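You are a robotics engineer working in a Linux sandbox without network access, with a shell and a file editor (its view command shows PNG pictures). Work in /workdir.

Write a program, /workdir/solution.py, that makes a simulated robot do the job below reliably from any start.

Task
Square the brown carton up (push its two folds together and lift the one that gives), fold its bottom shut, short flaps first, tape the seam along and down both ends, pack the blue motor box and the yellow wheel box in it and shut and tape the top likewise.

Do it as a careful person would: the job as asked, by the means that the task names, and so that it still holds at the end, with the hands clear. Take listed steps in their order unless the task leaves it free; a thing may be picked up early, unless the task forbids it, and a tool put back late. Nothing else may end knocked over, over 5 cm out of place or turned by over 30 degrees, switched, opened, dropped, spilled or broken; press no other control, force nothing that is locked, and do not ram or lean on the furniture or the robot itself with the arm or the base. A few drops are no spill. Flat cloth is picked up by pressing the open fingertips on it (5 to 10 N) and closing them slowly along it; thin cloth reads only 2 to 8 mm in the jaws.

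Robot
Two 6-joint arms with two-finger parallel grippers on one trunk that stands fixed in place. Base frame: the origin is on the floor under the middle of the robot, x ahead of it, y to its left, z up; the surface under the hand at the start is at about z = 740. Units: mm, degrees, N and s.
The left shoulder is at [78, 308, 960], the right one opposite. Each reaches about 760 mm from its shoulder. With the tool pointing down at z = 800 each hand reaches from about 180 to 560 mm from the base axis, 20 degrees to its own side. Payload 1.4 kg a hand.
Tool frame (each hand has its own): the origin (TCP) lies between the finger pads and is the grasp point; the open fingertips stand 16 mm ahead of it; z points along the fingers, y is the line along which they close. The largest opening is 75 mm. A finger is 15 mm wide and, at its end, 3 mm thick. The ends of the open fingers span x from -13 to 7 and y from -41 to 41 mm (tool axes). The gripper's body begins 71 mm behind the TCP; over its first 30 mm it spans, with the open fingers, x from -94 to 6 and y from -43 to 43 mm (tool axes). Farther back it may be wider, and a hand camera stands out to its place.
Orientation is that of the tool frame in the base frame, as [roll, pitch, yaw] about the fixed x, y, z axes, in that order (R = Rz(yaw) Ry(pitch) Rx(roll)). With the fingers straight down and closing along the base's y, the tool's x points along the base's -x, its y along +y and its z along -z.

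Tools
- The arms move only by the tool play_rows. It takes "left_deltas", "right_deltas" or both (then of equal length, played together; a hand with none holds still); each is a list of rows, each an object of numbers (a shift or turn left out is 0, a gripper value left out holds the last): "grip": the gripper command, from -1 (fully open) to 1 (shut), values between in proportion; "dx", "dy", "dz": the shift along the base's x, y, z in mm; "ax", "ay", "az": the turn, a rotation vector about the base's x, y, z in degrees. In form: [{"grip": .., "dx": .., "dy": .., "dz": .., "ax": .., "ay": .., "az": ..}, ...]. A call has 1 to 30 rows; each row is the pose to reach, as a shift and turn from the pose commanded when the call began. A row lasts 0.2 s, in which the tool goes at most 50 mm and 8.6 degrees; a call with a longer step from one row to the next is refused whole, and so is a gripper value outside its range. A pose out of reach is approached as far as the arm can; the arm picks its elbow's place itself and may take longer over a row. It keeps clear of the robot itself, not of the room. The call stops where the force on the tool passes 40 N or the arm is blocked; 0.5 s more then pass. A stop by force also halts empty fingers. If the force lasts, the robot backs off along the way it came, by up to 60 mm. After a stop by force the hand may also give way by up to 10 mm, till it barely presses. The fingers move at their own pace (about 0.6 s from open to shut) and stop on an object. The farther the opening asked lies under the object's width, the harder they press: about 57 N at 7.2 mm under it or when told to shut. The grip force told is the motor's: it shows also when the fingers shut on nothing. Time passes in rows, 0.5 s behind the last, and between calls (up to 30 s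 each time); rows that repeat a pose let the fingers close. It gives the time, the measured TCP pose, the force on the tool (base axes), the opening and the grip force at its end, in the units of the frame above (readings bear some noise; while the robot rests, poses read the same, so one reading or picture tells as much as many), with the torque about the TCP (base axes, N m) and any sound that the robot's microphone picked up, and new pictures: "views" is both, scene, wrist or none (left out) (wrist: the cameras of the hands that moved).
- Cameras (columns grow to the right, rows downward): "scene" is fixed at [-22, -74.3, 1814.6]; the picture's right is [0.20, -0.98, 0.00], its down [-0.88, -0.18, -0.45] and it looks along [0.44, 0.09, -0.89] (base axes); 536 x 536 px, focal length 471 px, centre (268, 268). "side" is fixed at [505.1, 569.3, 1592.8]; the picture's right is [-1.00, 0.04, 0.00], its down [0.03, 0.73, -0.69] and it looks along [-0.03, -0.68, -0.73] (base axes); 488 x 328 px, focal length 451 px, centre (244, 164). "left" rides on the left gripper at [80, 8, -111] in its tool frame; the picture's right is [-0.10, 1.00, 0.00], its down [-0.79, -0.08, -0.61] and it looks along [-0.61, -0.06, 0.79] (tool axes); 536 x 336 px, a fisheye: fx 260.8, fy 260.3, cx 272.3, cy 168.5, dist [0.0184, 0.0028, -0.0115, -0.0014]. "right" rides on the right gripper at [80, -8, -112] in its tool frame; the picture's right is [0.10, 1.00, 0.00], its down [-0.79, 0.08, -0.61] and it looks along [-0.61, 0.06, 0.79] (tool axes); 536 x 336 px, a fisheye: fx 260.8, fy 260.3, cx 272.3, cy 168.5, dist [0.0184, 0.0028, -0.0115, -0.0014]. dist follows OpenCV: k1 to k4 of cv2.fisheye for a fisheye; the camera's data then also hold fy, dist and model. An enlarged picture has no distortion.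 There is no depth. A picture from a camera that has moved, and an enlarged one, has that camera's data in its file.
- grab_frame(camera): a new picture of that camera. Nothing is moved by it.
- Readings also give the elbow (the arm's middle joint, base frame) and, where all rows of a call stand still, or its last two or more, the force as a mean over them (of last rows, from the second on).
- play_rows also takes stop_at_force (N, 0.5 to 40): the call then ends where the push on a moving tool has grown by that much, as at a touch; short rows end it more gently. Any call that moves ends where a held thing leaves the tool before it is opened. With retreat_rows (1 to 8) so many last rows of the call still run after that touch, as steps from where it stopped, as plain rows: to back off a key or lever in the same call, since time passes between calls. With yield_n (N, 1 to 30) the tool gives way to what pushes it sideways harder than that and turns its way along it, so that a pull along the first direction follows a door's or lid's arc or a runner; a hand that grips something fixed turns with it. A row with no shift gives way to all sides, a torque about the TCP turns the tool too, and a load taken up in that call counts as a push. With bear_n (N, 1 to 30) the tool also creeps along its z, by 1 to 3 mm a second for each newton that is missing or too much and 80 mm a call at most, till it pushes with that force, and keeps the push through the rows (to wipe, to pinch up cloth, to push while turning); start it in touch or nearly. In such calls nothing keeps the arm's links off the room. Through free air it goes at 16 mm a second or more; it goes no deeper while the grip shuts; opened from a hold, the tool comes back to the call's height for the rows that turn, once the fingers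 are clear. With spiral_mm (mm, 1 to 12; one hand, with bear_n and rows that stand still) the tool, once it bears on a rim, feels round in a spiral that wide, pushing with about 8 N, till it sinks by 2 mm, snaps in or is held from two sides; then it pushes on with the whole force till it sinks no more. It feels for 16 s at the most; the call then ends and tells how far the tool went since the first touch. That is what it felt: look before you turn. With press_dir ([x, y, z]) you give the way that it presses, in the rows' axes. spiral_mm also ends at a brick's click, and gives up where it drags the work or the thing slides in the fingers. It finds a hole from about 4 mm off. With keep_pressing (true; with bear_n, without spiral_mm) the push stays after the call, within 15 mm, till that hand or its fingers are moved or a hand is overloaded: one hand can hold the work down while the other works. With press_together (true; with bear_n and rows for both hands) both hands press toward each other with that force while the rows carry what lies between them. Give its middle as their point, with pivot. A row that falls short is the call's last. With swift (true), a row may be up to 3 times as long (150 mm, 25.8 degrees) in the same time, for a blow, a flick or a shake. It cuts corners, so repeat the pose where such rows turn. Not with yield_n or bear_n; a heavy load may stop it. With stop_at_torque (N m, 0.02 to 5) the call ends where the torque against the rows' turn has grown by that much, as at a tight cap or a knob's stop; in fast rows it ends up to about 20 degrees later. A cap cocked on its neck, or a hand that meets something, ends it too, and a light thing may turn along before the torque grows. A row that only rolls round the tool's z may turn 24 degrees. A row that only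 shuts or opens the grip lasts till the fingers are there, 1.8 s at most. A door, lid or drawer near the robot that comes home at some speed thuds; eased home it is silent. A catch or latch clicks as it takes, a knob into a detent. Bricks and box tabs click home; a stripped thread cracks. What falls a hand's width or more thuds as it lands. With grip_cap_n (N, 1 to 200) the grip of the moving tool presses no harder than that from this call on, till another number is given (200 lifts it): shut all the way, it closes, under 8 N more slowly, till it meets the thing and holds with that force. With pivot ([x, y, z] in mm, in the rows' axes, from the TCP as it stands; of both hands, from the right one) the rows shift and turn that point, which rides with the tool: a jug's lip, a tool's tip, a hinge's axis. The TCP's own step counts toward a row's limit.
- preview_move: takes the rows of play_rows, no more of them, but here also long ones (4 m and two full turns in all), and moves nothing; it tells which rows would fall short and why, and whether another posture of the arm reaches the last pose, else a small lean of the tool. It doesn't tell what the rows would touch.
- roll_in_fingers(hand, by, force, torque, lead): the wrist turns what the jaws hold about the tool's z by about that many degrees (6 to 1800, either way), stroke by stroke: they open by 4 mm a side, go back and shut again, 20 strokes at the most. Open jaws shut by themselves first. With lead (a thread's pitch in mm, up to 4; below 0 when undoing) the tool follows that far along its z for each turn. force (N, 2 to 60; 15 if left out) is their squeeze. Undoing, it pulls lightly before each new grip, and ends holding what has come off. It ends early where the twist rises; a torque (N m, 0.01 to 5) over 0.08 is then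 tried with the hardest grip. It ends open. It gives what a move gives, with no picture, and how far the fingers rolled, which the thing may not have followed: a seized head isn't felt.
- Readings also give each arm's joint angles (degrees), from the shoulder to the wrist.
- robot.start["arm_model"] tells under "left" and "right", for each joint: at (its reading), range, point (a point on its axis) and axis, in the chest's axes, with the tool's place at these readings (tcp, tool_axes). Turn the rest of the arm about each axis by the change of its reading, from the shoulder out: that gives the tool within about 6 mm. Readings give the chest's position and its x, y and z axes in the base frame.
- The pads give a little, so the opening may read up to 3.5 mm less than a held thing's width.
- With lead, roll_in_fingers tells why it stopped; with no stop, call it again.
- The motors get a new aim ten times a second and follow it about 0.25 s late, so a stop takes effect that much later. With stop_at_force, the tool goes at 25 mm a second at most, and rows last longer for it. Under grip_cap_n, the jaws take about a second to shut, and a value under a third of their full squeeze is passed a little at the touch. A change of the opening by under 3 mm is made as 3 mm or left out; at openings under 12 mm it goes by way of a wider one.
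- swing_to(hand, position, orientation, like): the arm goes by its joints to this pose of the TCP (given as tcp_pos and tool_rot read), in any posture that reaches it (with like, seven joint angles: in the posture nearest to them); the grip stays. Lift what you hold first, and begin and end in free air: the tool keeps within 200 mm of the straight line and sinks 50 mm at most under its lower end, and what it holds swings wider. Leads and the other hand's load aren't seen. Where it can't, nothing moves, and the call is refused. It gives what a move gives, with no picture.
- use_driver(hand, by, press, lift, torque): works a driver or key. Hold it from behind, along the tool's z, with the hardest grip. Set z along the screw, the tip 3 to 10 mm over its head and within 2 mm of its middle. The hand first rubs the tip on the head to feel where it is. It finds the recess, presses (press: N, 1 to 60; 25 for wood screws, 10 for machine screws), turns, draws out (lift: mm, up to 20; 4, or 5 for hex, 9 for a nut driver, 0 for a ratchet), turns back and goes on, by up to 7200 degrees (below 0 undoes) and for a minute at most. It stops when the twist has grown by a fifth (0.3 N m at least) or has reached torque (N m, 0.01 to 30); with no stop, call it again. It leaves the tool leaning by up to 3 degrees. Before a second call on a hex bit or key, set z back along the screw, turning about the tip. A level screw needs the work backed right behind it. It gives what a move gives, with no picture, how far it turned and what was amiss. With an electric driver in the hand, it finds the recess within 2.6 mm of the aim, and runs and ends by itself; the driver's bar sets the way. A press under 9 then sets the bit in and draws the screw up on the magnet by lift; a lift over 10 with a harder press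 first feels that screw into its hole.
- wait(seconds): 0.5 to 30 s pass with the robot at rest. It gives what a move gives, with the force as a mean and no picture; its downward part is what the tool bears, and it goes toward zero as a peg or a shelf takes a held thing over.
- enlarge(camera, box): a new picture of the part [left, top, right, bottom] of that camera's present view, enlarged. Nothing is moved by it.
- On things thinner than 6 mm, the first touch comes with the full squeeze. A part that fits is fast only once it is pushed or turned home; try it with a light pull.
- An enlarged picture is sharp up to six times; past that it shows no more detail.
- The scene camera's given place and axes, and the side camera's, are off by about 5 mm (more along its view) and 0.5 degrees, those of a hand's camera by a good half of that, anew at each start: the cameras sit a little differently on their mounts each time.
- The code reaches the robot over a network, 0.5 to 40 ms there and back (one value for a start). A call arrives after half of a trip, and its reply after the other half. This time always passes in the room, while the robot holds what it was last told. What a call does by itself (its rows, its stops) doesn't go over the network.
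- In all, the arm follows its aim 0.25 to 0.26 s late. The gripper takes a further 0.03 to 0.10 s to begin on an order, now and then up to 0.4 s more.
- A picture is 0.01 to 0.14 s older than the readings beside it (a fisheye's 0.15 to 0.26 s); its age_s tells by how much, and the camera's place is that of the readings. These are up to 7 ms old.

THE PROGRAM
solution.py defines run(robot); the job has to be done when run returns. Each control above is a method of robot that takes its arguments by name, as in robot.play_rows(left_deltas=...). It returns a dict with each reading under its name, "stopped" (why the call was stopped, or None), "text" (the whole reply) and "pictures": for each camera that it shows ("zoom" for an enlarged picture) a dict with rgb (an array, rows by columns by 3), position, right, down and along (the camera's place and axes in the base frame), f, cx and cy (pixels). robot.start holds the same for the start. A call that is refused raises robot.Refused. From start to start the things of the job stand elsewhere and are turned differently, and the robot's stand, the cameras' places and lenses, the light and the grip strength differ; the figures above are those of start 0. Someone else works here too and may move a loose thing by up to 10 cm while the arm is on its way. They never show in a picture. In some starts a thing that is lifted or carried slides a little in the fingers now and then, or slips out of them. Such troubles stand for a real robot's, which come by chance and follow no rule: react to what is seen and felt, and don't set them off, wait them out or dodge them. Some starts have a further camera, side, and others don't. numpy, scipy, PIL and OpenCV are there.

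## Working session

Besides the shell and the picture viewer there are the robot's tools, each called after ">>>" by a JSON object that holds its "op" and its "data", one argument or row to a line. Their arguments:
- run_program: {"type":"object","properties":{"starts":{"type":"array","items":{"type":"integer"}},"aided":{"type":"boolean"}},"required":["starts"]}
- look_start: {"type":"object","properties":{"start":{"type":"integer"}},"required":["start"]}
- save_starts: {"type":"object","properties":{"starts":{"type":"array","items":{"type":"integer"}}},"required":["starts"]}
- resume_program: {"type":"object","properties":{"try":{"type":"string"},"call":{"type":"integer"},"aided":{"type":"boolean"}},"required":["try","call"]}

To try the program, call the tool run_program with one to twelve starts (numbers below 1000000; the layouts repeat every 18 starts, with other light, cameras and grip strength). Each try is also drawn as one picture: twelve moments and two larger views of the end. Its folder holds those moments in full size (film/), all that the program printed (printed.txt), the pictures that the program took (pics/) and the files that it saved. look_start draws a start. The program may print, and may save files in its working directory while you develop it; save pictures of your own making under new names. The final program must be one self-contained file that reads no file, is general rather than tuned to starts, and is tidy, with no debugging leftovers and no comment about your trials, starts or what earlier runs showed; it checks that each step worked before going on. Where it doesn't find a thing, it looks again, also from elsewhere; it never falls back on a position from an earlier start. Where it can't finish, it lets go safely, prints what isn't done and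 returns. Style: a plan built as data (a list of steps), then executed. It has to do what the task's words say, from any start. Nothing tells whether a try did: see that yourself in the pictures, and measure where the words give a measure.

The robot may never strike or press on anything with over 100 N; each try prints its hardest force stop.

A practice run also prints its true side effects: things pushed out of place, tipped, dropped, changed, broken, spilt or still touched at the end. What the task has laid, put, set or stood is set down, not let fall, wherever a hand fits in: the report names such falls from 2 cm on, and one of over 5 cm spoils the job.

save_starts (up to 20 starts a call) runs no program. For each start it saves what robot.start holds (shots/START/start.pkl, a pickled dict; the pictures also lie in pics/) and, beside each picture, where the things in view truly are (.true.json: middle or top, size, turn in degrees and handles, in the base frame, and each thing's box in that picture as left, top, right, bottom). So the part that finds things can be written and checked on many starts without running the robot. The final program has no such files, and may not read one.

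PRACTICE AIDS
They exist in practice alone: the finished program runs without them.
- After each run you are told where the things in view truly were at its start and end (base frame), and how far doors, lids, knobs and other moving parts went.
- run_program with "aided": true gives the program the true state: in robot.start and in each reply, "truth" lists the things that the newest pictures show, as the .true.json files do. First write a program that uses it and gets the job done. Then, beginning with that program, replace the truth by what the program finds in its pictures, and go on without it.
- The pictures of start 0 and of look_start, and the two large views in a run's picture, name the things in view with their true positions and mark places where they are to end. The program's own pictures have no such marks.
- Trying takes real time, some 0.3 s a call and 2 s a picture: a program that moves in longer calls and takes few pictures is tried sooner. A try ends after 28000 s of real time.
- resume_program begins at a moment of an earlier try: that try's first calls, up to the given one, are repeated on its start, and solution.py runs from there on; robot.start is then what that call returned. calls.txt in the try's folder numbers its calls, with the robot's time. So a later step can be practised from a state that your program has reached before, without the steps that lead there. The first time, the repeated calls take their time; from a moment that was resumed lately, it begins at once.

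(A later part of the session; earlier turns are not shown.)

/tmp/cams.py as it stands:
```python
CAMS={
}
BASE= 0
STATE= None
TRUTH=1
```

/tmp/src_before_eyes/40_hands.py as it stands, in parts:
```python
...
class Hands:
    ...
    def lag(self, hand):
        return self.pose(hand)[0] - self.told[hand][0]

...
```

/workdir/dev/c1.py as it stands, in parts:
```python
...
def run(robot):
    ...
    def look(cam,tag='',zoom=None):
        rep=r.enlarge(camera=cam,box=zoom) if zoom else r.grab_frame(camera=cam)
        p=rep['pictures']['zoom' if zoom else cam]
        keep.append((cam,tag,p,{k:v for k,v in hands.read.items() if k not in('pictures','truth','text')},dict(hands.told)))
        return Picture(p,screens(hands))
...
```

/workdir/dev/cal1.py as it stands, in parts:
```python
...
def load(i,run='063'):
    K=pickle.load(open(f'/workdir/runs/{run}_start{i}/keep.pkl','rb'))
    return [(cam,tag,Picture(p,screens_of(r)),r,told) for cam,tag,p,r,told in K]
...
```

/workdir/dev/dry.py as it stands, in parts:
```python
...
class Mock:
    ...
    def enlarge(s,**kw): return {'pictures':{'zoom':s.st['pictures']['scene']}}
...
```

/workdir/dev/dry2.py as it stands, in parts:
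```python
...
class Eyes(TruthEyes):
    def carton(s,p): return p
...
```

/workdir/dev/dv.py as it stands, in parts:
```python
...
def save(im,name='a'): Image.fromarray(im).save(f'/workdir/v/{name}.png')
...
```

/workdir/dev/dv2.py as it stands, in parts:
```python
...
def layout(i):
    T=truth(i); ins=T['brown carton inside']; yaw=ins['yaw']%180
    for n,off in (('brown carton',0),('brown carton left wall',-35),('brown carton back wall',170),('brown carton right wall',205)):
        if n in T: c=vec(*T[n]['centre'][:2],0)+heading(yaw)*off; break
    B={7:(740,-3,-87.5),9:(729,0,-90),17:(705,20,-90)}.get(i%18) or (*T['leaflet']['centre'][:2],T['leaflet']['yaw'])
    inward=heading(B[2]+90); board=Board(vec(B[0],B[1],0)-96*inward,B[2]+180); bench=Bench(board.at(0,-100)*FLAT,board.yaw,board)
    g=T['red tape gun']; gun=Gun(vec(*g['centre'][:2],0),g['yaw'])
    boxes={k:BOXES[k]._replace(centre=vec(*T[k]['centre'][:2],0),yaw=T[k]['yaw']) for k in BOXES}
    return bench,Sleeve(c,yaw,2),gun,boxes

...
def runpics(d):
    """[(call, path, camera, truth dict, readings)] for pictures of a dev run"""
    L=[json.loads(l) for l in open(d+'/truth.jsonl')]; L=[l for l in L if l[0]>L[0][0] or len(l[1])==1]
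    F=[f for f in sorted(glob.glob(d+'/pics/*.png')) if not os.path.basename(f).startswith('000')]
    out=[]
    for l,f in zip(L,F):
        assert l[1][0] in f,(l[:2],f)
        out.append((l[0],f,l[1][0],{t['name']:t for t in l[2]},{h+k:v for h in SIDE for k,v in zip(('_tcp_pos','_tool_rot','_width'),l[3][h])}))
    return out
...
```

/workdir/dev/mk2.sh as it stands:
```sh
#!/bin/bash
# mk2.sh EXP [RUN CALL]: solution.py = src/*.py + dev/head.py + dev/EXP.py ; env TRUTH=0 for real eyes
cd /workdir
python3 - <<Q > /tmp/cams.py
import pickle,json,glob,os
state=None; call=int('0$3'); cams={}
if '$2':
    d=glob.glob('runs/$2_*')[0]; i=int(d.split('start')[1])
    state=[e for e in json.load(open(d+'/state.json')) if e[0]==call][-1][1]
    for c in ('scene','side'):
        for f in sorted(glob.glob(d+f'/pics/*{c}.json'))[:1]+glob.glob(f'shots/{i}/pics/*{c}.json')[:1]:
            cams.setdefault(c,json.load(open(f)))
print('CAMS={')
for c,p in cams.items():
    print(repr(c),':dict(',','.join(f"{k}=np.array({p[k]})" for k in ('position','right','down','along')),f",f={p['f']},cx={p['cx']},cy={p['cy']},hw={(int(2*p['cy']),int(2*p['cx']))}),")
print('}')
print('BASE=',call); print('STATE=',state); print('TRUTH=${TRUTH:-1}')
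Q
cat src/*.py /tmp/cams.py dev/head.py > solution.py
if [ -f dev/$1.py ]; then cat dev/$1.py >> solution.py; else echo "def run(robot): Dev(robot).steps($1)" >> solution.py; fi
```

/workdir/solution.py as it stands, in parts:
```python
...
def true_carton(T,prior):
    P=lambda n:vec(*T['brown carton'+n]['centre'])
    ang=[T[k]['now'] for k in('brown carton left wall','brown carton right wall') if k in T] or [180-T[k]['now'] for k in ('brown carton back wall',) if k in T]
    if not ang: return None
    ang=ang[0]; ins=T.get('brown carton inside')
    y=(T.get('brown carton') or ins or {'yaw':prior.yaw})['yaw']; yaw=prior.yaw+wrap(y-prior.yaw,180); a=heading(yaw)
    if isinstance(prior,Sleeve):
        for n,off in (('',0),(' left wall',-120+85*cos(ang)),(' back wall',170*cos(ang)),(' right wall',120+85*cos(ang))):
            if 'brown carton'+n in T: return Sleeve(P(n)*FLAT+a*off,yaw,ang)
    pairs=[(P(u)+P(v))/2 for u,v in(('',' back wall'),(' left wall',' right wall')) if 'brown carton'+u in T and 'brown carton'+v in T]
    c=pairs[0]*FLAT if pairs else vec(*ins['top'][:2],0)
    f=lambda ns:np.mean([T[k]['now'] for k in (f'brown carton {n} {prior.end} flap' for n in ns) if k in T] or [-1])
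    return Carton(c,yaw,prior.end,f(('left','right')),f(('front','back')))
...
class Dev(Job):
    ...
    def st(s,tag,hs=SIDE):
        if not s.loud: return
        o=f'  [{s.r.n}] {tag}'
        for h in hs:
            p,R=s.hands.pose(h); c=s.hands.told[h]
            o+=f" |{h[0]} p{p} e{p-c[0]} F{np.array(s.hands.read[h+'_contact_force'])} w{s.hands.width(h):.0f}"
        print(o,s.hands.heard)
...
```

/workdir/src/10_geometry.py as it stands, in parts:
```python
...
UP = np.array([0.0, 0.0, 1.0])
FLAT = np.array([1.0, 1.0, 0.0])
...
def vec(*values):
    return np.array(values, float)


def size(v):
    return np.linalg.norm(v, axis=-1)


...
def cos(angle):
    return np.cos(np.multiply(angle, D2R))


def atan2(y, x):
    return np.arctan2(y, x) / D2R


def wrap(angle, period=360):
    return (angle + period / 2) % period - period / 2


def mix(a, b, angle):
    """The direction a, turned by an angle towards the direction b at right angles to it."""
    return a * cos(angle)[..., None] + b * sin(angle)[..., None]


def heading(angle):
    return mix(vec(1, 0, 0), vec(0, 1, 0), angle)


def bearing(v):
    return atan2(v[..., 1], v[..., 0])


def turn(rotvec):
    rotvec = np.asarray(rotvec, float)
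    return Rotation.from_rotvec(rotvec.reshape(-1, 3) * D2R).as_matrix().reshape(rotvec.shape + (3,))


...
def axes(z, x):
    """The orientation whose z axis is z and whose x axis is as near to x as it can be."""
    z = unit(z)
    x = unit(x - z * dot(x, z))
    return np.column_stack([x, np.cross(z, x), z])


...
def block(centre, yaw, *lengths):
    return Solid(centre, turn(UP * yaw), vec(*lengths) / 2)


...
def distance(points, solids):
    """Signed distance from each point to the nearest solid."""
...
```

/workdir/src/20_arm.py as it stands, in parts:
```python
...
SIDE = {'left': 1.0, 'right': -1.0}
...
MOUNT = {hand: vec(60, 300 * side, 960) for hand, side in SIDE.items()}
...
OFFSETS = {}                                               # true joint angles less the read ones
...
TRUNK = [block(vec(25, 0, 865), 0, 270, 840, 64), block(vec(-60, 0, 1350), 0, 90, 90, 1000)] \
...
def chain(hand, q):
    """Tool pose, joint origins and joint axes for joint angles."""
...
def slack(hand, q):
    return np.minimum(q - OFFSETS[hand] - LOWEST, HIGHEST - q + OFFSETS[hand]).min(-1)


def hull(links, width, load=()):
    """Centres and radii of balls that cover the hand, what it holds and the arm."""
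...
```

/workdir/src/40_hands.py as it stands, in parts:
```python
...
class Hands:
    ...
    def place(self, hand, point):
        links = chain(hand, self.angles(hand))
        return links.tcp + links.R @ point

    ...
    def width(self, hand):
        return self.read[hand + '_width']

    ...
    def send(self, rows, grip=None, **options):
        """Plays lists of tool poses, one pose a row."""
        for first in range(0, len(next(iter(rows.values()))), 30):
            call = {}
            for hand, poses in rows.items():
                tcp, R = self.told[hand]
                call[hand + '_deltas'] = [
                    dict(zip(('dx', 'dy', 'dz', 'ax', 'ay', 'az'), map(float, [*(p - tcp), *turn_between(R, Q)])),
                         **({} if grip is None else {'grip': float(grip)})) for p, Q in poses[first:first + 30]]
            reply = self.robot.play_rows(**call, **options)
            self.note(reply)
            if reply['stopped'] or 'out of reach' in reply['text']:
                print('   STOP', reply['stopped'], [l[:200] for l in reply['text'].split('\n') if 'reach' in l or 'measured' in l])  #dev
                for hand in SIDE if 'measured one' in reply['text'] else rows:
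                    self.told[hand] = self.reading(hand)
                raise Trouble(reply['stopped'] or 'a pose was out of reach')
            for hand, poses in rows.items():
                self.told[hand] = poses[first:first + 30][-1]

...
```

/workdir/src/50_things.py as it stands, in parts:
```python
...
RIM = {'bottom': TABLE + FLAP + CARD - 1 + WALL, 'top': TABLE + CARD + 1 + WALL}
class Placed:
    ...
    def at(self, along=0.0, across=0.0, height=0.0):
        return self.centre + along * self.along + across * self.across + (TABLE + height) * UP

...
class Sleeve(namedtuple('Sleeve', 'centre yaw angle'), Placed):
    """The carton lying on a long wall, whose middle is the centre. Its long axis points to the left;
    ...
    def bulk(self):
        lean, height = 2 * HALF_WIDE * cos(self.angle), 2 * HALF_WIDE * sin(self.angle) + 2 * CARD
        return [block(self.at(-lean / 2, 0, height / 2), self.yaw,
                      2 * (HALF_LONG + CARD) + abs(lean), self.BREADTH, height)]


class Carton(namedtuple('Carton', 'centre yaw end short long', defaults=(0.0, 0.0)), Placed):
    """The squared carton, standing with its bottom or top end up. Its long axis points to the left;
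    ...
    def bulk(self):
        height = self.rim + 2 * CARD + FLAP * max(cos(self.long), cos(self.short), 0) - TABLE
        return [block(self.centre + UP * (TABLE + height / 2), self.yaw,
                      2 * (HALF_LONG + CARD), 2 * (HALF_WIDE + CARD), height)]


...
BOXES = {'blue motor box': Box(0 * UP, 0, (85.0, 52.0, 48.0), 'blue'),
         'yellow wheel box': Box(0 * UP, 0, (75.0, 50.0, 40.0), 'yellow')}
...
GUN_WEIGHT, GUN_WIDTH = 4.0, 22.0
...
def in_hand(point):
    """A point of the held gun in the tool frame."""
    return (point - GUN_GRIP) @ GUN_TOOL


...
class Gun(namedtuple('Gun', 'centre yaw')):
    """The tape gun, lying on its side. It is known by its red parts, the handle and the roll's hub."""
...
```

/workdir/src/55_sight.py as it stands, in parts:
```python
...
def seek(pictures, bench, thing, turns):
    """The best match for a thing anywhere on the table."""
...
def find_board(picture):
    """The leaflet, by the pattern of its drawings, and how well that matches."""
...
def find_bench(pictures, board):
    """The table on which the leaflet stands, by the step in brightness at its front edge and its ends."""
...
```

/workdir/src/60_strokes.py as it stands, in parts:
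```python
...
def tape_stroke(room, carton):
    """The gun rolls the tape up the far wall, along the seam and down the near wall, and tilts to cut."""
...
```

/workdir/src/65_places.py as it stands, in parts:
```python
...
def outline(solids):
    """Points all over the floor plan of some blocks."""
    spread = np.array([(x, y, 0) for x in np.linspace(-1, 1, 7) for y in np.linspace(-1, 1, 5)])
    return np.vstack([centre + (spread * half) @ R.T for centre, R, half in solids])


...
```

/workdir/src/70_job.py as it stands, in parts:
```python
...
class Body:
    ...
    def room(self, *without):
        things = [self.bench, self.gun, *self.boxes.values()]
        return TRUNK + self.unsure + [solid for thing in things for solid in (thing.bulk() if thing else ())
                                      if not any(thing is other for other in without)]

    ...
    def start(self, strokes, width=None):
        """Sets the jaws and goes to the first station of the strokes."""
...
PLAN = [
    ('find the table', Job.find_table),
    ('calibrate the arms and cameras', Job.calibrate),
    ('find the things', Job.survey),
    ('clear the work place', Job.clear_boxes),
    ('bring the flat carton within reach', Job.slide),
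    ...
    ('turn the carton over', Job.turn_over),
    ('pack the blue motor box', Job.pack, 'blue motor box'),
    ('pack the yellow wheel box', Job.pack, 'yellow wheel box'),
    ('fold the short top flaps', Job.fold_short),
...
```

View /workdir/v/a.png

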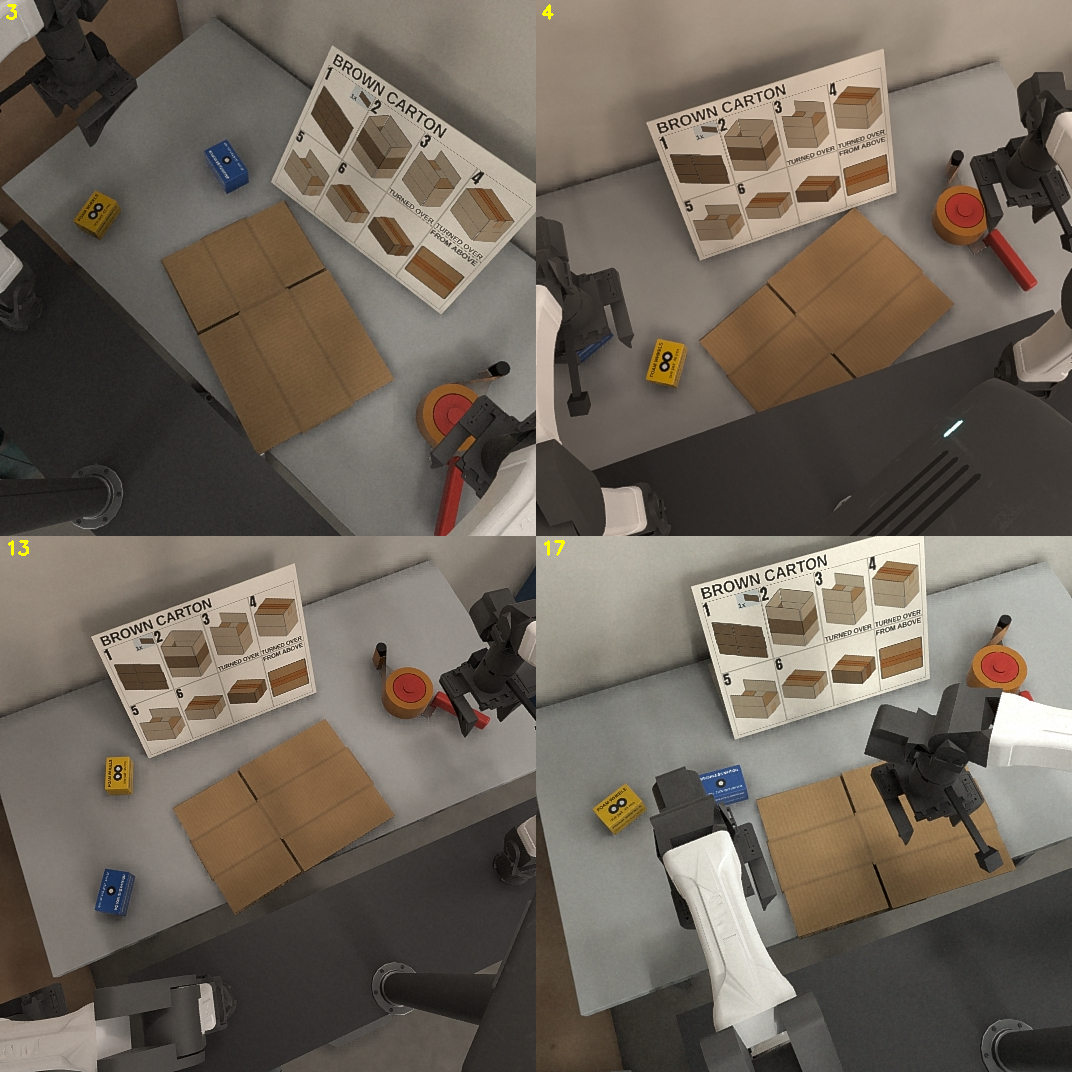

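```bash
cd /workdir && cat > /tmp/a.py <<'E'
exec(open('dev/dv2.py').read())
for i in (4,3,17):
    bench,sl,gun,boxes=layout(i); room=TRUNK+bench.bulk(); R=[]
    t0=time.time()
    for x in range(300,480,15):
        for y in range(-180,121,30):
            w=vec(x,y,0)
            for yaw in range(90,181,10):
                c=Carton(w,yaw,'top')
                cl=distance(outline([block(c.at(0,0,2),yaw,248,178,1)]),bench.board.bulk()).min()
                if cl<5: continue
                m=min(tape_stroke(room,Carton(w,yaw,e)).margin for e in RIM)
                R.append((m,x,y,yaw,cl))
    R=np.array(R); print('layout',i,round(time.time()-t0))
    for yaw in range(90,181,10):
        S=R[R[:,3]==yaw]; print(yaw,[tuple(np.round(r[[0,1,2,4]]).astype(int).tolist()) for r in S[np.argsort(-S[:,0])[:4]]])
E
python3 /tmp/a.py
```

```text
layout 4 8
90 [(6, 390, -180, 15), (5, 390, -150, 14), (5, 375, -180, 30), (4, 375, -150, 29)]
100 [(8, 375, -180, 18), (8, 375, -150, 17), (7, 375, -120, 16), (7, 375, -90, 15)]
110 [(-26, 360, -90, 13), (-26, 360, -120, 14), (-26, 360, -150, 15), (-26, 360, -60, 12)]
120 [(-34, 300, -180, 61), (-34, 300, -150, 60), (-34, 300, -120, 59), (-34, 300, -90, 58)]
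130 [(-34, 315, -60, 32), (-34, 315, -90, 33), (-34, 330, -60, 18), (-34, 330, -30, 17)]
140 [(-34, 330, 30, 10), (-37, 330, -180, 17), (-39, 330, -30, 12), (-40, 330, 0, 11)]
150 [(-53, 330, -120, 14), (-53, 330, 90, 8), (-53, 330, 60, 9), (-53, 330, 30, 10)]
160 [(-52, 345, 120, 12), (-52, 345, 90, 11), (-52, 345, -150, 6), (-52, 345, -180, 7)]
170 [(-50, 360, 120, 8), (-60, 345, -90, 11), (-60, 345, 0, 8), (-60, 345, 30, 8)]
180 [(-49, 360, -30, 7), (-50, 360, 0, 7), (-51, 360, 30, 6), (-52, 360, 60, 6)]
layout 3 16
90 [(13, 465, -180, 13), (11, 450, -180, 27), (10, 435, -180, 42), (9, 435, -150, 41)]
100 [(18, 465, -180, 12), (17, 465, -150, 6), (17, 450, -180, 26), (16, 465, -120, 5)]
110 [(24, 465, -180, 9), (22, 450, -180, 15), (21, 450, -150, 10), (20, 435, -180, 27)]
120 [(24, 435, -180, 18), (9, 420, -150, 13), (9, 420, -180, 30), (9, 420, -120, 12)]
130 [(-9, 420, -180, 6), (-24, 405, 30, 12), (-24, 405, -30, 14), (-24, 405, -90, 16)]
140 [(-34, 330, 30, 81), (-34, 360, -30, 53), (-34, 360, 0, 52), (-34, 360, 30, 51)]
150 [(-34, 360, -60, 53), (-34, 360, -30, 52), (-34, 360, 0, 51), (-34, 360, 30, 50)]
160 [(-32, 405, -90, 14), (-32, 405, -60, 13), (-32, 405, -30, 13), (-32, 405, 0, 12)]
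170 [(-21, 405, -60, 21), (-22, 405, -30, 20), (-23, 405, 0, 19), (-24, 405, 30, 18)]
180 [(-18, 390, 30, 45), (-19, 390, 60, 44), (-19, 390, 0, 47), (-23, 390, 90, 43)]
layout 17 18
90 [(13, 465, -180, 51), (11, 450, -180, 66), (10, 435, -180, 81), (9, 435, -150, 81)]
100 [(18, 465, -180, 46), (17, 465, -150, 44), (17, 450, -180, 61), (16, 465, -120, 38)]
110 [(24, 465, -180, 42), (23, 465, -150, 28), (22, 450, -180, 54), (21, 465, -120, 19)]
120 [(25, 465, -180, 25), (25, 465, -150, 19), (25, 450, -150, 25), (25, 450, -180, 39)]
130 [(20, 465, -180, 19), (16, 450, -90, 9), (16, 450, -30, 9), (16, 450, -150, 9)]
140 [(-11, 435, -180, 18), (-11, 435, -90, 18), (-11, 435, -120, 18), (-11, 435, -150, 18)]
150 [(-11, 450, 90, 5), (-11, 450, 60, 5), (-11, 450, 30, 5), (-11, 450, 0, 5)]
160 [(-13, 435, 60, 23), (-13, 435, -90, 23), (-13, 435, 0, 23), (-13, 435, -60, 23)]
170 [(-14, 420, 60, 47), (-14, 420, 30, 47), (-14, 420, 0, 47), (-14, 420, -30, 47)]
180 [(-18, 390, 30, 90), (-19, 390, 60, 90), (-19, 390, 0, 90), (-22, 405, 0, 76)]
```

```bash
cd /workdir && cat > /tmp/a.py <<'E'
exec(open('dev/dv2.py').read())
def setgrip(u,t):
    global GUN_GRIP,GUN_TOOL,GUN_LOAD
    GUN_GRIP, GUN_TOOL = vec(u, -17, -3), axes(mix(-UP, vec(1, 0, 0), t), vec(1, 0, 0))
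    GUN_LOAD = np.array([(*in_hand(vec(x, y, z)), r) for x, y, z, r in (
    (-138, -17, -3, 19), (-105, -17, -3, 19), (-72, -17, -3, 19), (36, 8.5, 0, 56), (90, -25, 0, 34),
    (141.5, -50.5, -18, 12), (141.5, -50.5, 18, 12))])
def parts(room,c):
    s=tape_stroke(room,c); L=chain('right',s.q); ce,r=hull(L,GUN_WIDTH,GUN_LOAD)
    return round(slack('right',s.q).min()),round((distance(ce,TRUNK)-r).min()),round((distance(ce,room[4:])-r).min())
for i in (4,3):
  bench,sl,gun,boxes=layout(i); room=TRUNK+bench.bulk()
  for u,t in ((-38,15),(-38,30),(-75,15),(-75,30),(-110,15),(-110,30)):
    setgrip(u,t); R=[]
    for x in range(320,440,12):
        for y in range(-180,91,30):
            w=vec(x,y,0)
            for skew in (-10,0,10,20,30):
                yaw=round(bearing(MOUNT['left']-w))+skew
                c=Carton(w,yaw,'top')
                cl=distance(outline([block(c.at(0,0,2),yaw,248,178,1)]),bench.board.bulk()).min()
                if cl<8: continue
                R.append((tape_stroke(room,c).margin,tape_stroke(room,c._replace(end='bottom')).margin,x,y,yaw,skew))
    R=np.array(R); print('layout',i,u,t)
    for k in np.argsort(-R[:,:2].min(1))[:2].tolist()+[R[:,1].argmax()]:
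        r=R[k]; print('   ',r.round().astype(int),[parts(room,Carton(vec(r[2],r[3],0),r[4],e)) for e in ('top','bottom')])
E
python3 /tmp/a.py
```

```text
layout 4 -38 15
    [ -34    5  320 -180  108  -10] [(5, -18, 110), (5, 26, 153)]
    [ -34    5  320 -180  118    0] [(7, -19, 87), (7, 7, 130)]
    [ -34   12  344 -150  122    0] [(12, -20, 56), (12, 15, 100)]
layout 4 -38 30
    [ -13  -10  320 -180  108  -10] [(9, 7, 108), (-10, 25, 150)]
    [ -13   10  320 -180  118    0] [(11, 4, 85), (10, 19, 128)]
    [ -13   10  344 -120  124    0] [(10, 3, 50), (10, 18, 91)]
layout 4 -75 15
    [ -13    4  320 -180  108  -10] [(4, 6, 109), (4, 31, 152)]
    [ -13   -7  320 -180  118    0] [(6, -5, 86), (6, -5, 129)]
    [ -13    9  356 -120  115  -10] [(9, 3, 57), (9, 39, 101)]
layout 4 -75 30
    [   7   10  344 -180  121    0] [(10, 15, 57), (10, 15, 100)]
    [   7   10  344 -150  122    0] [(10, 12, 54), (10, 12, 97)]
    [   7   10  344 -180  121    0] [(10, 15, 57), (10, 15, 100)]
layout 4 -110 15
    [   6    6  344 -150  112  -10] [(6, 13, 74), (6, 34, 118)]
    [   6    7  356 -180  112  -10] [(7, 25, 67), (7, 41, 110)]
    [  -5    8  356 -120  115  -10] [(8, 6, 56), (8, 31, 99)]
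layout 4 -110 30
    [   4   -6  344 -180  121    0] [(10, 4, 56), (-5, 4, 99)]
    [ -15  -14  344 -120  124    0] [(10, -21, 48), (-14, -5, 89)]
    [   4   -6  344 -180  121    0] [(10, 4, 56), (-5, 4, 99)]
layout 3 -38 15
    [  23   23  428 -180  117  -10] [(23, 22, 97), (23, 56, 132)]
    [  12   21  416 -180  117  -10] [(21, 10, 106), (21, 53, 140)]
    [   3   28  428 -180  127    0] [(22, 3, 76), (28, 51, 110)]
layout 3 -38 30
    [   2   15  428 -180  117  -10] [(15, 11, 96), (15, 59, 130)]
    [  -8   14  416 -180  117  -10] [(14, 5, 103), (14, 59, 138)]
    [ -13   19  404 -120  139   10] [(20, 0, 35), (20, 21, 75)]
layout 3 -75 15
    [  10   20  428 -180  117  -10] [(20, 15, 98), (20, 57, 131)]
    [  -1   18  416 -180  117  -10] [(18, 7, 105), (18, 54, 140)]
    [ -12   25  428 -180  127    0] [(25, 1, 75), (25, 52, 109)]
layout 3 -75 30
    [   8   13  428 -180  117  -10] [(13, 27, 96), (13, 57, 129)]
    [   7   16  428 -180  127    0] [(16, 24, 73), (16, 57, 106)]
    [   7   16  428 -180  127    0] [(16, 24, 73), (16, 57, 106)]
layout 3 -110 15
    [  10   18  428 -180  117  -10] [(18, 25, 98), (18, 59, 130)]
    [   6   16  416 -180  117  -10] [(16, 23, 105), (16, 57, 139)]
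    [   6   21  428 -180  127    0] [(21, 22, 75), (21, 40, 108)]
layout 3 -110 30
    [  13   13  428 -180  127    0] [(13, 43, 72), (13, 45, 105)]
    [  12   12  416 -150  128    0] [(12, 33, 59), (12, 33, 96)]
    [  13   13  428 -180  127    0] [(13, 43, 72), (13, 45, 105)]
```

```bash
cd /workdir
cat > dev/head.py <<'E'


# ===== dev =====
import json,traceback,time as _t,builtins
from PIL import Image
np.set_printoptions(precision=0,suppress=True,linewidth=170)
def print(*a,**k):
    with open('log.txt','a') as f: builtins.print(*a,**k,file=f)
def shout(*a): print(*a); builtins.print(*a)
def enc(x):
    if isinstance(x,tuple) and hasattr(x,'_fields'): return {'NT':type(x).__name__,'v':[enc(v) for v in x]}
    if isinstance(x,np.ndarray): return {'A':x.tolist()}
    if isinstance(x,dict): return {'D':[[k,enc(v)] for k,v in x.items()]}
    if isinstance(x,tuple): return {'T':[enc(v) for v in x]}
    if isinstance(x,list): return [enc(v) for v in x]
    if isinstance(x,np.generic): return x.item()
    if x is None or isinstance(x,(int,float,str,bool)): return x
    return None
def dec(x):
    if isinstance(x,list): return [dec(v) for v in x]
    if not isinstance(x,dict): return x
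    if 'NT' in x: return globals()[x['NT']](*dec(x['v']))
    if 'A' in x: return np.array(x['A'])
    if 'D' in x: return {k:dec(v) for k,v in x['D']}
    return tuple(dec(x['T']))
def jl(name,x):
    with open(name,'a') as f: f.write(json.dumps(x)+'\n')
class Count:
    def __init__(s,r): s.r=r; s.n=BASE; s.start=r.start; s.Refused=getattr(r,'Refused',Exception); s.T={}; s.all={}; s.tr(r.start)
    def tr(s,r):
        if r.get('pictures') and r.get('truth') is not None:
            T={t['name']:t for t in r['truth']}; s.T.update(T); s.all.update(T); jl('truth.jsonl',[s.n,list(r['pictures']),r['truth']])
    def __getattr__(s,k):
        f=getattr(s.r,k)
        def g(**kw):
            if k=='play_rows': s.T={}
            s.n+=1; r=f(**kw); s.tr(r); return r
        return g
def true_carton(T,prior):
    P=lambda n:vec(*T['brown carton'+n]['centre'])
    ang=[T[k]['now'] for k in('brown carton left wall','brown carton right wall') if k in T] or [180-T[k]['now'] for k in ('brown carton back wall',) if k in T]
    if not ang: return None
    ang=ang[0]; ins=T.get('brown carton inside')
    y=(T.get('brown carton') or ins or {'yaw':prior.yaw})['yaw']; yaw=prior.yaw+wrap(y-prior.yaw,180); a=heading(yaw)
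    if isinstance(prior,Sleeve):
        for n,off in (('',0),(' left wall',-120+85*cos(ang)),(' back wall',170*cos(ang)),(' right wall',120+85*cos(ang))):
            if 'brown carton'+n in T: return Sleeve(P(n)*FLAT+a*off,yaw,ang)
    pairs=[(P(u)+P(v))/2 for u,v in(('',' back wall'),(' left wall',' right wall')) if 'brown carton'+u in T and 'brown carton'+v in T]
    if not pairs and not ins: return None
    c=pairs[0]*FLAT if pairs else vec(*ins['top'][:2],0)
    f=lambda ns:np.mean([T[k]['now'] for k in (f'brown carton {n} {prior.end} flap' for n in ns) if k in T] or [-1])
    return Carton(c,yaw,prior.end,f(('left','right')),f(('front','back')))
def true_thing(T,th):
    if isinstance(th,(Sleeve,Carton)): return true_carton(T,th)
    t=T.get({'red':'red tape gun','blue':'blue motor box','yellow':'yellow wheel box'}[th.paint])
    return t and th._replace(centre=vec(*t['centre'][:2],0),yaw=th.yaw+wrap(t['yaw']-th.yaw,360 if th.paint=='red' else 180))
def angles(T):
    g=lambda *ns:'/'.join('%d'%T[k]['now'] if k in T else '-' for k in('brown carton '+n for n in ns))
    return f"w {g('left wall','right wall')} B {g('left bottom flap','right bottom flap','front bottom flap','back bottom flap')} T {g('left top flap','right top flap','front top flap','back top flap')} t{T.get('brown carton',{}).get('tilt','')}"
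class Eyes(Eyes):
    def shoot(s,name):
        r=super().shoot(name); jl('shots.jsonl',[s.hands.robot.n,name,enc(r[2])]); return r
class Dev(Job):
    def __init__(s,robot):
        s.r=Count(robot); super().__init__(s.r); s.k=0; s.S=[]; s.loud=True; s.pairs=[]; s.gauge=(0.,0*UP)
        if STATE:
            d=dec(STATE); s.hands.told=d.pop('told'); OFFSETS.update(d.pop('OFFSETS')); s.eyes.__dict__.update(d.pop('eyes_')); s.__dict__.update(d)
    def keep(s,step):
        d={k:v for k,v in s.__dict__.items() if k not in('r','hands','eyes','k','S','loud','pictures')}; d['told']=s.hands.told; d['step']=step
        d['eyes_']=dict(askew=s.eyes.askew,seats=s.eyes.seats); d['OFFSETS']=OFFSETS
        s.S.append((s.r.n,enc(d))); json.dump(s.S,open('state.json','w'))
    def log(s,*a):
        if a[0]!='margins' or s.loud or min(m for m,c in a[1].values())<3: print('  ',*a)
    def said(s,tag,m,quiet=False):
        th=m.thing; tr=true_thing(s.r.all if tag.startswith('seek') else s.r.T,th)
        o=f'  [{s.r.n}] {tag} {th.centre[:2]} {th.yaw:.0f} {[v if isinstance(v,str) else round(v) for v in th[2:]] if th.paint=="card" else ""} seen {m.seen:.2f} share {m.share:.2f}'
        if tr:
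            if tag.startswith('seek') and m.good and len(s.pairs)<4:
                s.pairs.append((tr.centre,th.centre))
                if len(s.pairs)==4:
                    A,B=np.array(s.pairs).transpose(1,0,2); a,b=A-A.mean(0),B-B.mean(0); w=float(atan2(np.cross(a,b)[:,2].sum(),(a*b).sum()))
                    s.gauge=(w,B.mean(0)-turn(UP*w)@A.mean(0)); print('   gauge %.1f'%w,(B-A).mean(0),'res',(B-A@turn(-UP*w)-s.gauge[1])[:,:2].tolist().__repr__()[:0],np.round(B-A@turn(-UP*w)-s.gauge[1])[:,:2].ravel())
            tr=tr._replace(centre=turn(UP*s.gauge[0])@tr.centre+s.gauge[1],yaw=tr.yaw+s.gauge[0])
            e=th.centre-tr.centre; o+=f' ERR {e[:2]} {th.yaw-tr.yaw:.1f}'+(' '+angles(s.r.T) if th.paint=='card' and not quiet else '')
            if size(e)>8 or abs(th.yaw-tr.yaw)>4: o+=' <<<'
        jl('said.jsonl',[s.r.n,tag,enc(m),enc(tr)])
        if not quiet or '<<<' in o or not m.good: print(o)
    def st(s,tag,hs=SIDE):
        o=f'  [{s.r.n}] {tag}'
        for h in hs:
            o+=f" |{h[0]} p{s.hands.place(h,0*UP)} e{s.hands.lag(h)} F{np.array(s.hands.read[h+'_contact_force'])} w{s.hands.width(h):.0f}"
        print(o,s.hands.heard)
    def peek(s,sz=500,force=False):
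        if not (s.loud or force) or s.carton is None: return
        at=s.carton.centre+UP*840; c=CAMS.get('scene') or s.r.start['pictures'].get('scene')
        d=at-c['position']; z=d@c['along']; px=np.array([c['cx']+c['f']*(d@c['right'])/z,c['cy']+c['f']*(d@c['down'])/z])
        H,W=c.get('hw') or c['rgb'].shape[:2]; hs=min(sz/2*c['f']/z,H/2-1); px=np.clip(px,[hs,hs],[W-hs,H-hs])
        p=s.r.enlarge(camera='scene',box=[int(px[0]-hs),int(px[1]-hs),int(px[0]+hs),int(px[1]+hs)])['pictures']['zoom']
        s.k+=1; Image.fromarray(p['rgb']).save(f'x{s.k:02d}.png')
        c=true_carton(s.r.T,s.carton)
        print(f'     x{s.k}',*(() if c is None else (c.centre[:2],round(c.yaw),angles(s.r.T))))
    def steps(s,last,loud=()):
        for k in range(getattr(s,'step',0),last):
            title,f,*a=PLAN[k]; s.keep(k); s.loud=k in loud; print(f'[{s.r.n}] {k} {title} t={s.hands.read.get("t",0):.0f}')
            try: getattr(s,f.__name__)(*a)
            except Exception as e:
                print(traceback.format_exc()[-900:]); shout('TROUBLE in',k,title,':',repr(e)); s.st('now'); s.peek(force=True); return
        s.keep(last); shout(f'[{s.r.n}] end t={s.hands.read.get("t",0):.0f}')
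E
sed -i "s/; print('TRUTH=\${TRUTH:-1}')//; s/ ; env TRUTH=0 for real eyes//" dev/mk2.sh; cat dev/mk2.sh | tail -6; ls runs/063_start14 runs/063_start14/pics | head -40; cat dev/cal1.py dev/c1.py
```

```text
    print(repr(c),':dict(',','.join(f"{k}=np.array({p[k]})" for k in ('position','right','down','along')),f",f={p['f']},cx={p['cx']},cy={p['cy']},hw={(int(2*p['cy']),int(2*p['cx']))}),")
print('}')
print('BASE=',call); print('STATE=',state)
Q
cat src/*.py /tmp/cams.py dev/head.py > solution.py
if [ -f dev/$1.py ]; then cat dev/$1.py >> solution.py; else echo "def run(robot): Dev(robot).steps($1)" >> solution.py; fi
runs/063_start14:
calls.txt
film
film.png
keep.pkl
pics
printed.txt
solution.py
truth.jsonl

runs/063_start14/pics:
000_left.json
000_left.png
000_right.json
000_right.png
000_scene.json
000_scene.png
000_side.json
000_side.png
002_scene.json
002_scene.png
003_left.json
003_left.png
004_right.json
004_right.png
007_scene.json
007_scene.png
008_zoom.json
008_zoom.png
012_left.json
012_left.png
015_left.json
015_left.png
019_left.json
019_left.png
023_left.json
023_left.png
026_left.json
026_left.png
030_left.json
exec(open('/workdir/dev/dv2.py').read())
STEP=1.0
GX,GY=np.meshgrid(np.arange(-270,270,STEP),np.arange(350,-50,-STEP))
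def load(i,run='063'):
    K=pickle.load(open(f'/workdir/runs/{run}_start{i}/keep.pkl','rb'))
    return [(cam,tag,Picture(p,screens_of(r)),r,told) for cam,tag,p,r,told in K]
def sheet(pic,cam,board):
    px=project(cam,board.spot(GX,GY)).astype(np.float32)
    g=cv2.remap(cv2.cvtColor(pic.camera['rgb'],cv2.COLOR_RGB2GRAY),px[...,0],px[...,1],cv2.INTER_CUBIC)
    free=cv2.remap(pic.layers[...,3],px[...,0],px[...,1],cv2.INTER_LINEAR)>0.99
    return g,free
def relief(g,free,s=1.5):
    f=free.astype(np.float32); L=np.log(g.astype(np.float32)+8)*f
    b=lambda k:cv2.GaussianBlur(L,(0,0),k)/(cv2.GaussianBlur(f,(0,0),k)+1e-6)
    return (np.clip(128+250*(b(s)-b(10))*f,0,255)).astype(np.uint8)
SIFT=cv2.SIFT_create(contrastThreshold=0.03)
def rough(ref,img,free):
    ka,da=SIFT.detectAndCompute(ref,None); kb,db=SIFT.detectAndCompute(img,free.astype(np.uint8))
    if db is None or len(kb)<8: return None,0
    A=np.float32([k.pt for k in ka]); B=np.float32([k.pt for k in kb])
    mask=(size(A[:,None]-B)<110).astype(np.uint8)
    m=[p[0] for p in cv2.BFMatcher().knnMatch(da,db,2,mask) if len(p)==2 and p[0].distance<0.8*p[1].distance]
    if len(m)<10: return None,len(m)
    H,inl=cv2.findHomography(A[[p.queryIdx for p in m]],B[[p.trainIdx for p in m]],cv2.RANSAC,3)
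    return H,int(inl.sum()) if inl is not None else 0
def fine(ref,spots,img,free,H):
    sz=ref.shape[::-1]; w=cv2.warpPerspective(img,H,sz,flags=cv2.WARP_INVERSE_MAP|cv2.INTER_CUBIC)
    fr=cv2.erode(cv2.warpPerspective(free.astype(np.uint8),H,sz,flags=cv2.WARP_INVERSE_MAP|cv2.INTER_NEAREST),np.ones((33,33),np.uint8))
    out=[]
    for k,(x,y) in enumerate(spots):
        if not fr[y,x]: continue
        c=cv2.matchTemplate(w[y-19:y+20,x-19:x+20],ref[y-13:y+14,x-13:x+14],cv2.TM_CCOEFF_NORMED)
        j,i=np.unravel_index(c.argmax(),c.shape)
        if c[j,i]<0.7 or not(0<i<12 and 0<j<12): continue
        n=c[j-1:j+2,i-1:i+2]; gy,gx=(n[2,1]-n[0,1])/2,(n[1,2]-n[1,0])/2
        hxx,hyy,hxy=n[1,2]+n[1,0]-2*n[1,1],n[2,1]+n[0,1]-2*n[1,1],(n[2,2]+n[0,0]-n[0,2]-n[2,0])/4
        d=-np.linalg.solve([[hxx,hxy],[hxy,hyy]],[gx,gy])
        if np.abs(d).max()<1: out.append((k,x+i-6+d[0],y+j-6+d[1]))
    if len(out)<6: return None
    out=np.array(out); return out[:,0].astype(int),cv2.perspectiveTransform(out[None,:,1:],H)[0]
def onboard(board,p): return board.spot(GX[0,0]+p[:,0]*STEP,GY[0,0]-p[:,1]*STEP)
import pickle
def screens(hands):
    S=[corners(TRUNK[0]._replace(half=TRUNK[0].half+12))]+[corners(s) for s in TRUNK[2:]]
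    return S+[p for h in SIDE for p in arm_parts(h,joints(h,*hands.pose(h))[0],hands.width(h))]
def run(robot):
    r=Count(robot); hands=Hands(r); keep=[]
    def look(cam,tag='',zoom=None):
        rep=r.enlarge(camera=cam,box=zoom) if zoom else r.grab_frame(camera=cam)
        p=rep['pictures']['zoom' if zoom else cam]
        keep.append((cam,tag,p,{k:v for k,v in hands.read.items() if k not in('pictures','truth','text')},dict(hands.told)))
        return Picture(p,screens(hands))
    q=hands.q('right'); up=vec(q[0],-15,95,78,90,q[5])
    hands.follow({'right':np.linspace(q,up,4)[1:].tolist()+np.linspace(up,vec(-38,-15,95,78,90,-38),5)[1:].tolist()},35,rest=2)
    p=look('scene','first'); board,qual=find_board(p); bench=find_bench([(p,1),(look('left','first'),0.5),(look('right','first'),0.5)],board)
    print('board',board,qual,'bench',bench[:2])
    b=Body.__new__(Body); b.hands=hands; b.bench=bench; b.carton=b.gun=None; b.boxes={}; b.load={h:() for h in SIDE}; b.log=print
    b.withdraw(['left'])
    p=look('scene','clear'); flat=seek(p,bench,Sleeve(0*UP,0,2),'card').thing
    c=project(p.camera,board.spot(vec(-215,215,215,-215),vec(-5,-5,310,310))); lo,hi=np.clip(c.min(0),0,536),np.clip(c.max(0),0,536)
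    look('scene','zoom',[int(v) for v in (*lo,*hi)])
    mid=(flat.at(-85)+board.at(0,30,60))/2
    rng=np.random.default_rng(1); floor=[block(bench.centre+UP*TABLE,bench.yaw,1200,600,130)]
    for hand in SIDE:
        q=rng.uniform(LOWEST+12,HIGHEST-12,(60000,6)); q[:,0]=rng.uniform(-40,90,len(q)); L=chain(hand,q)
        eye=L.tcp+L.R@vec(80,0,-111); ax=L.R@unit(vec(-0.35,0,0.94)); d=mid-eye
        ok=(dot(unit(d),ax)>cos(22))&(size(d)>300)&(size(d)<620)&(eye[:,2]>900)&(L.tcp[:,2]<1100)&(dot(eye-board.at(),board.across)<-80)
        q=q[ok]; cen,rad=hull(chain(hand,q),75); room=b.room()+floor+arm_solids(OTHER[hand],hands.q(OTHER[hand]))
        q=q[((distance(cen,room)-rad).min(-1)>45)&((cen[...,2]-rad).min(-1)>790)]
        pick=[0]
        for k in range(11): pick.append(np.argmax(np.min([size((q-q[j])*vec(1,1,1,1,1,.5)) for j in pick],0)))
        pick=pick[:len(q)]; order=[]; now=hands.q(hand)
        while pick: j=min(pick,key=lambda j:size(q[j]-now)); pick.remove(j); order.append(j); now=q[j]
        print(hand,len(q))
        for j in order+order[-3:-6:-2]:
            try: b.travel({hand:q[j]},least=15)
            except Trouble as e: print(e); continue
            hands.wait(0.5); look(hand,'cal')
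        b.withdraw([hand])
    pickle.dump(keep,open('keep.pkl','wb'))
```

```bash
cd /workdir && cat > /tmp/a.py <<'E'
exec(open('dev/cal1.py').read())
for i in (14,4,1):
    K=load(i); pics=[k[2] for k in K if k[1] in('clear','cal')]
    board=find_board(pics[0])[0]; bench=find_bench([(p,0.2 if k else 1) for k,p in enumerate(pics)],board)
    b,s,g,bx=layout(i); print(i,len(pics),board.centre-b.board.centre,bench[:2])
    for th,tr in ((Sleeve(0*UP,0,2),s),(Gun(0*UP,0),g),*zip(BOXES.values(),bx.values())):
        t=time.time()
        turns = range(-80, 81, 16) if th.paint == 'card' else range(0, 360 if th.paint == 'red' else 180, 20)
        m=seek(pics,bench,th._replace(yaw=bench.yaw),turns)
        print('  ',th.paint,m.thing.centre-tr.centre,round(wrap(m.thing.yaw-tr.yaw,360 if th.paint in('red','card') else 180),1),'%.2f %.2f'%(m.seen,m.share),'%.1fs'%(time.time()-t))
E
python3 /tmp/a.py
```

```text
14 29 [ 2.8 -0.8  0. ] (array([ 371.8, -241.8,    0. ]), np.float64(45.64515927904364))
   card [ 2.3 -7.2  0. ] 0.4 0.80 0.90 0.8s
   red [ -6. 495.   0.] 80.6 0.00 0.00 0.1s
   blue [-594.9 -595.7    0. ] -46.0 1.00 0.98 2.3s
   yellow [6.9 0.4 0. ] 0.3 0.98 0.80 2.4s
4 29 [-5.3  6.   0. ] (array([441.5, -36.3,   0. ]), np.float64(90.4727059111555))
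   card [9.1 1.  0. ] -3.5 0.89 0.95 0.3s
   red [ 28.6 -91.6   0. ] 9.8 0.93 0.45 2.3s
   blue [   23.5 -1121.2     0. ] 83.7 1.00 0.93 1.5s
   yellow [-2.  23.9  0. ] 0.9 0.99 0.82 2.2s
1 29 [-1.9 -2.4  0. ] (array([ 512.2, -380.6,    0. ]), np.float64(44.94486605738983))
   card [-1.7 -3.1  0. ] 0.5 0.99 0.97 0.9s
   red [ 0.5 -2.9  0. ] 2.5 0.98 0.84 1.7s
   blue [ 0.2 -5.1  0. ] -2.6 0.96 0.85 0.9s
   yellow [-8. -3.  0.] 0.6 0.98 0.87 0.9s
```

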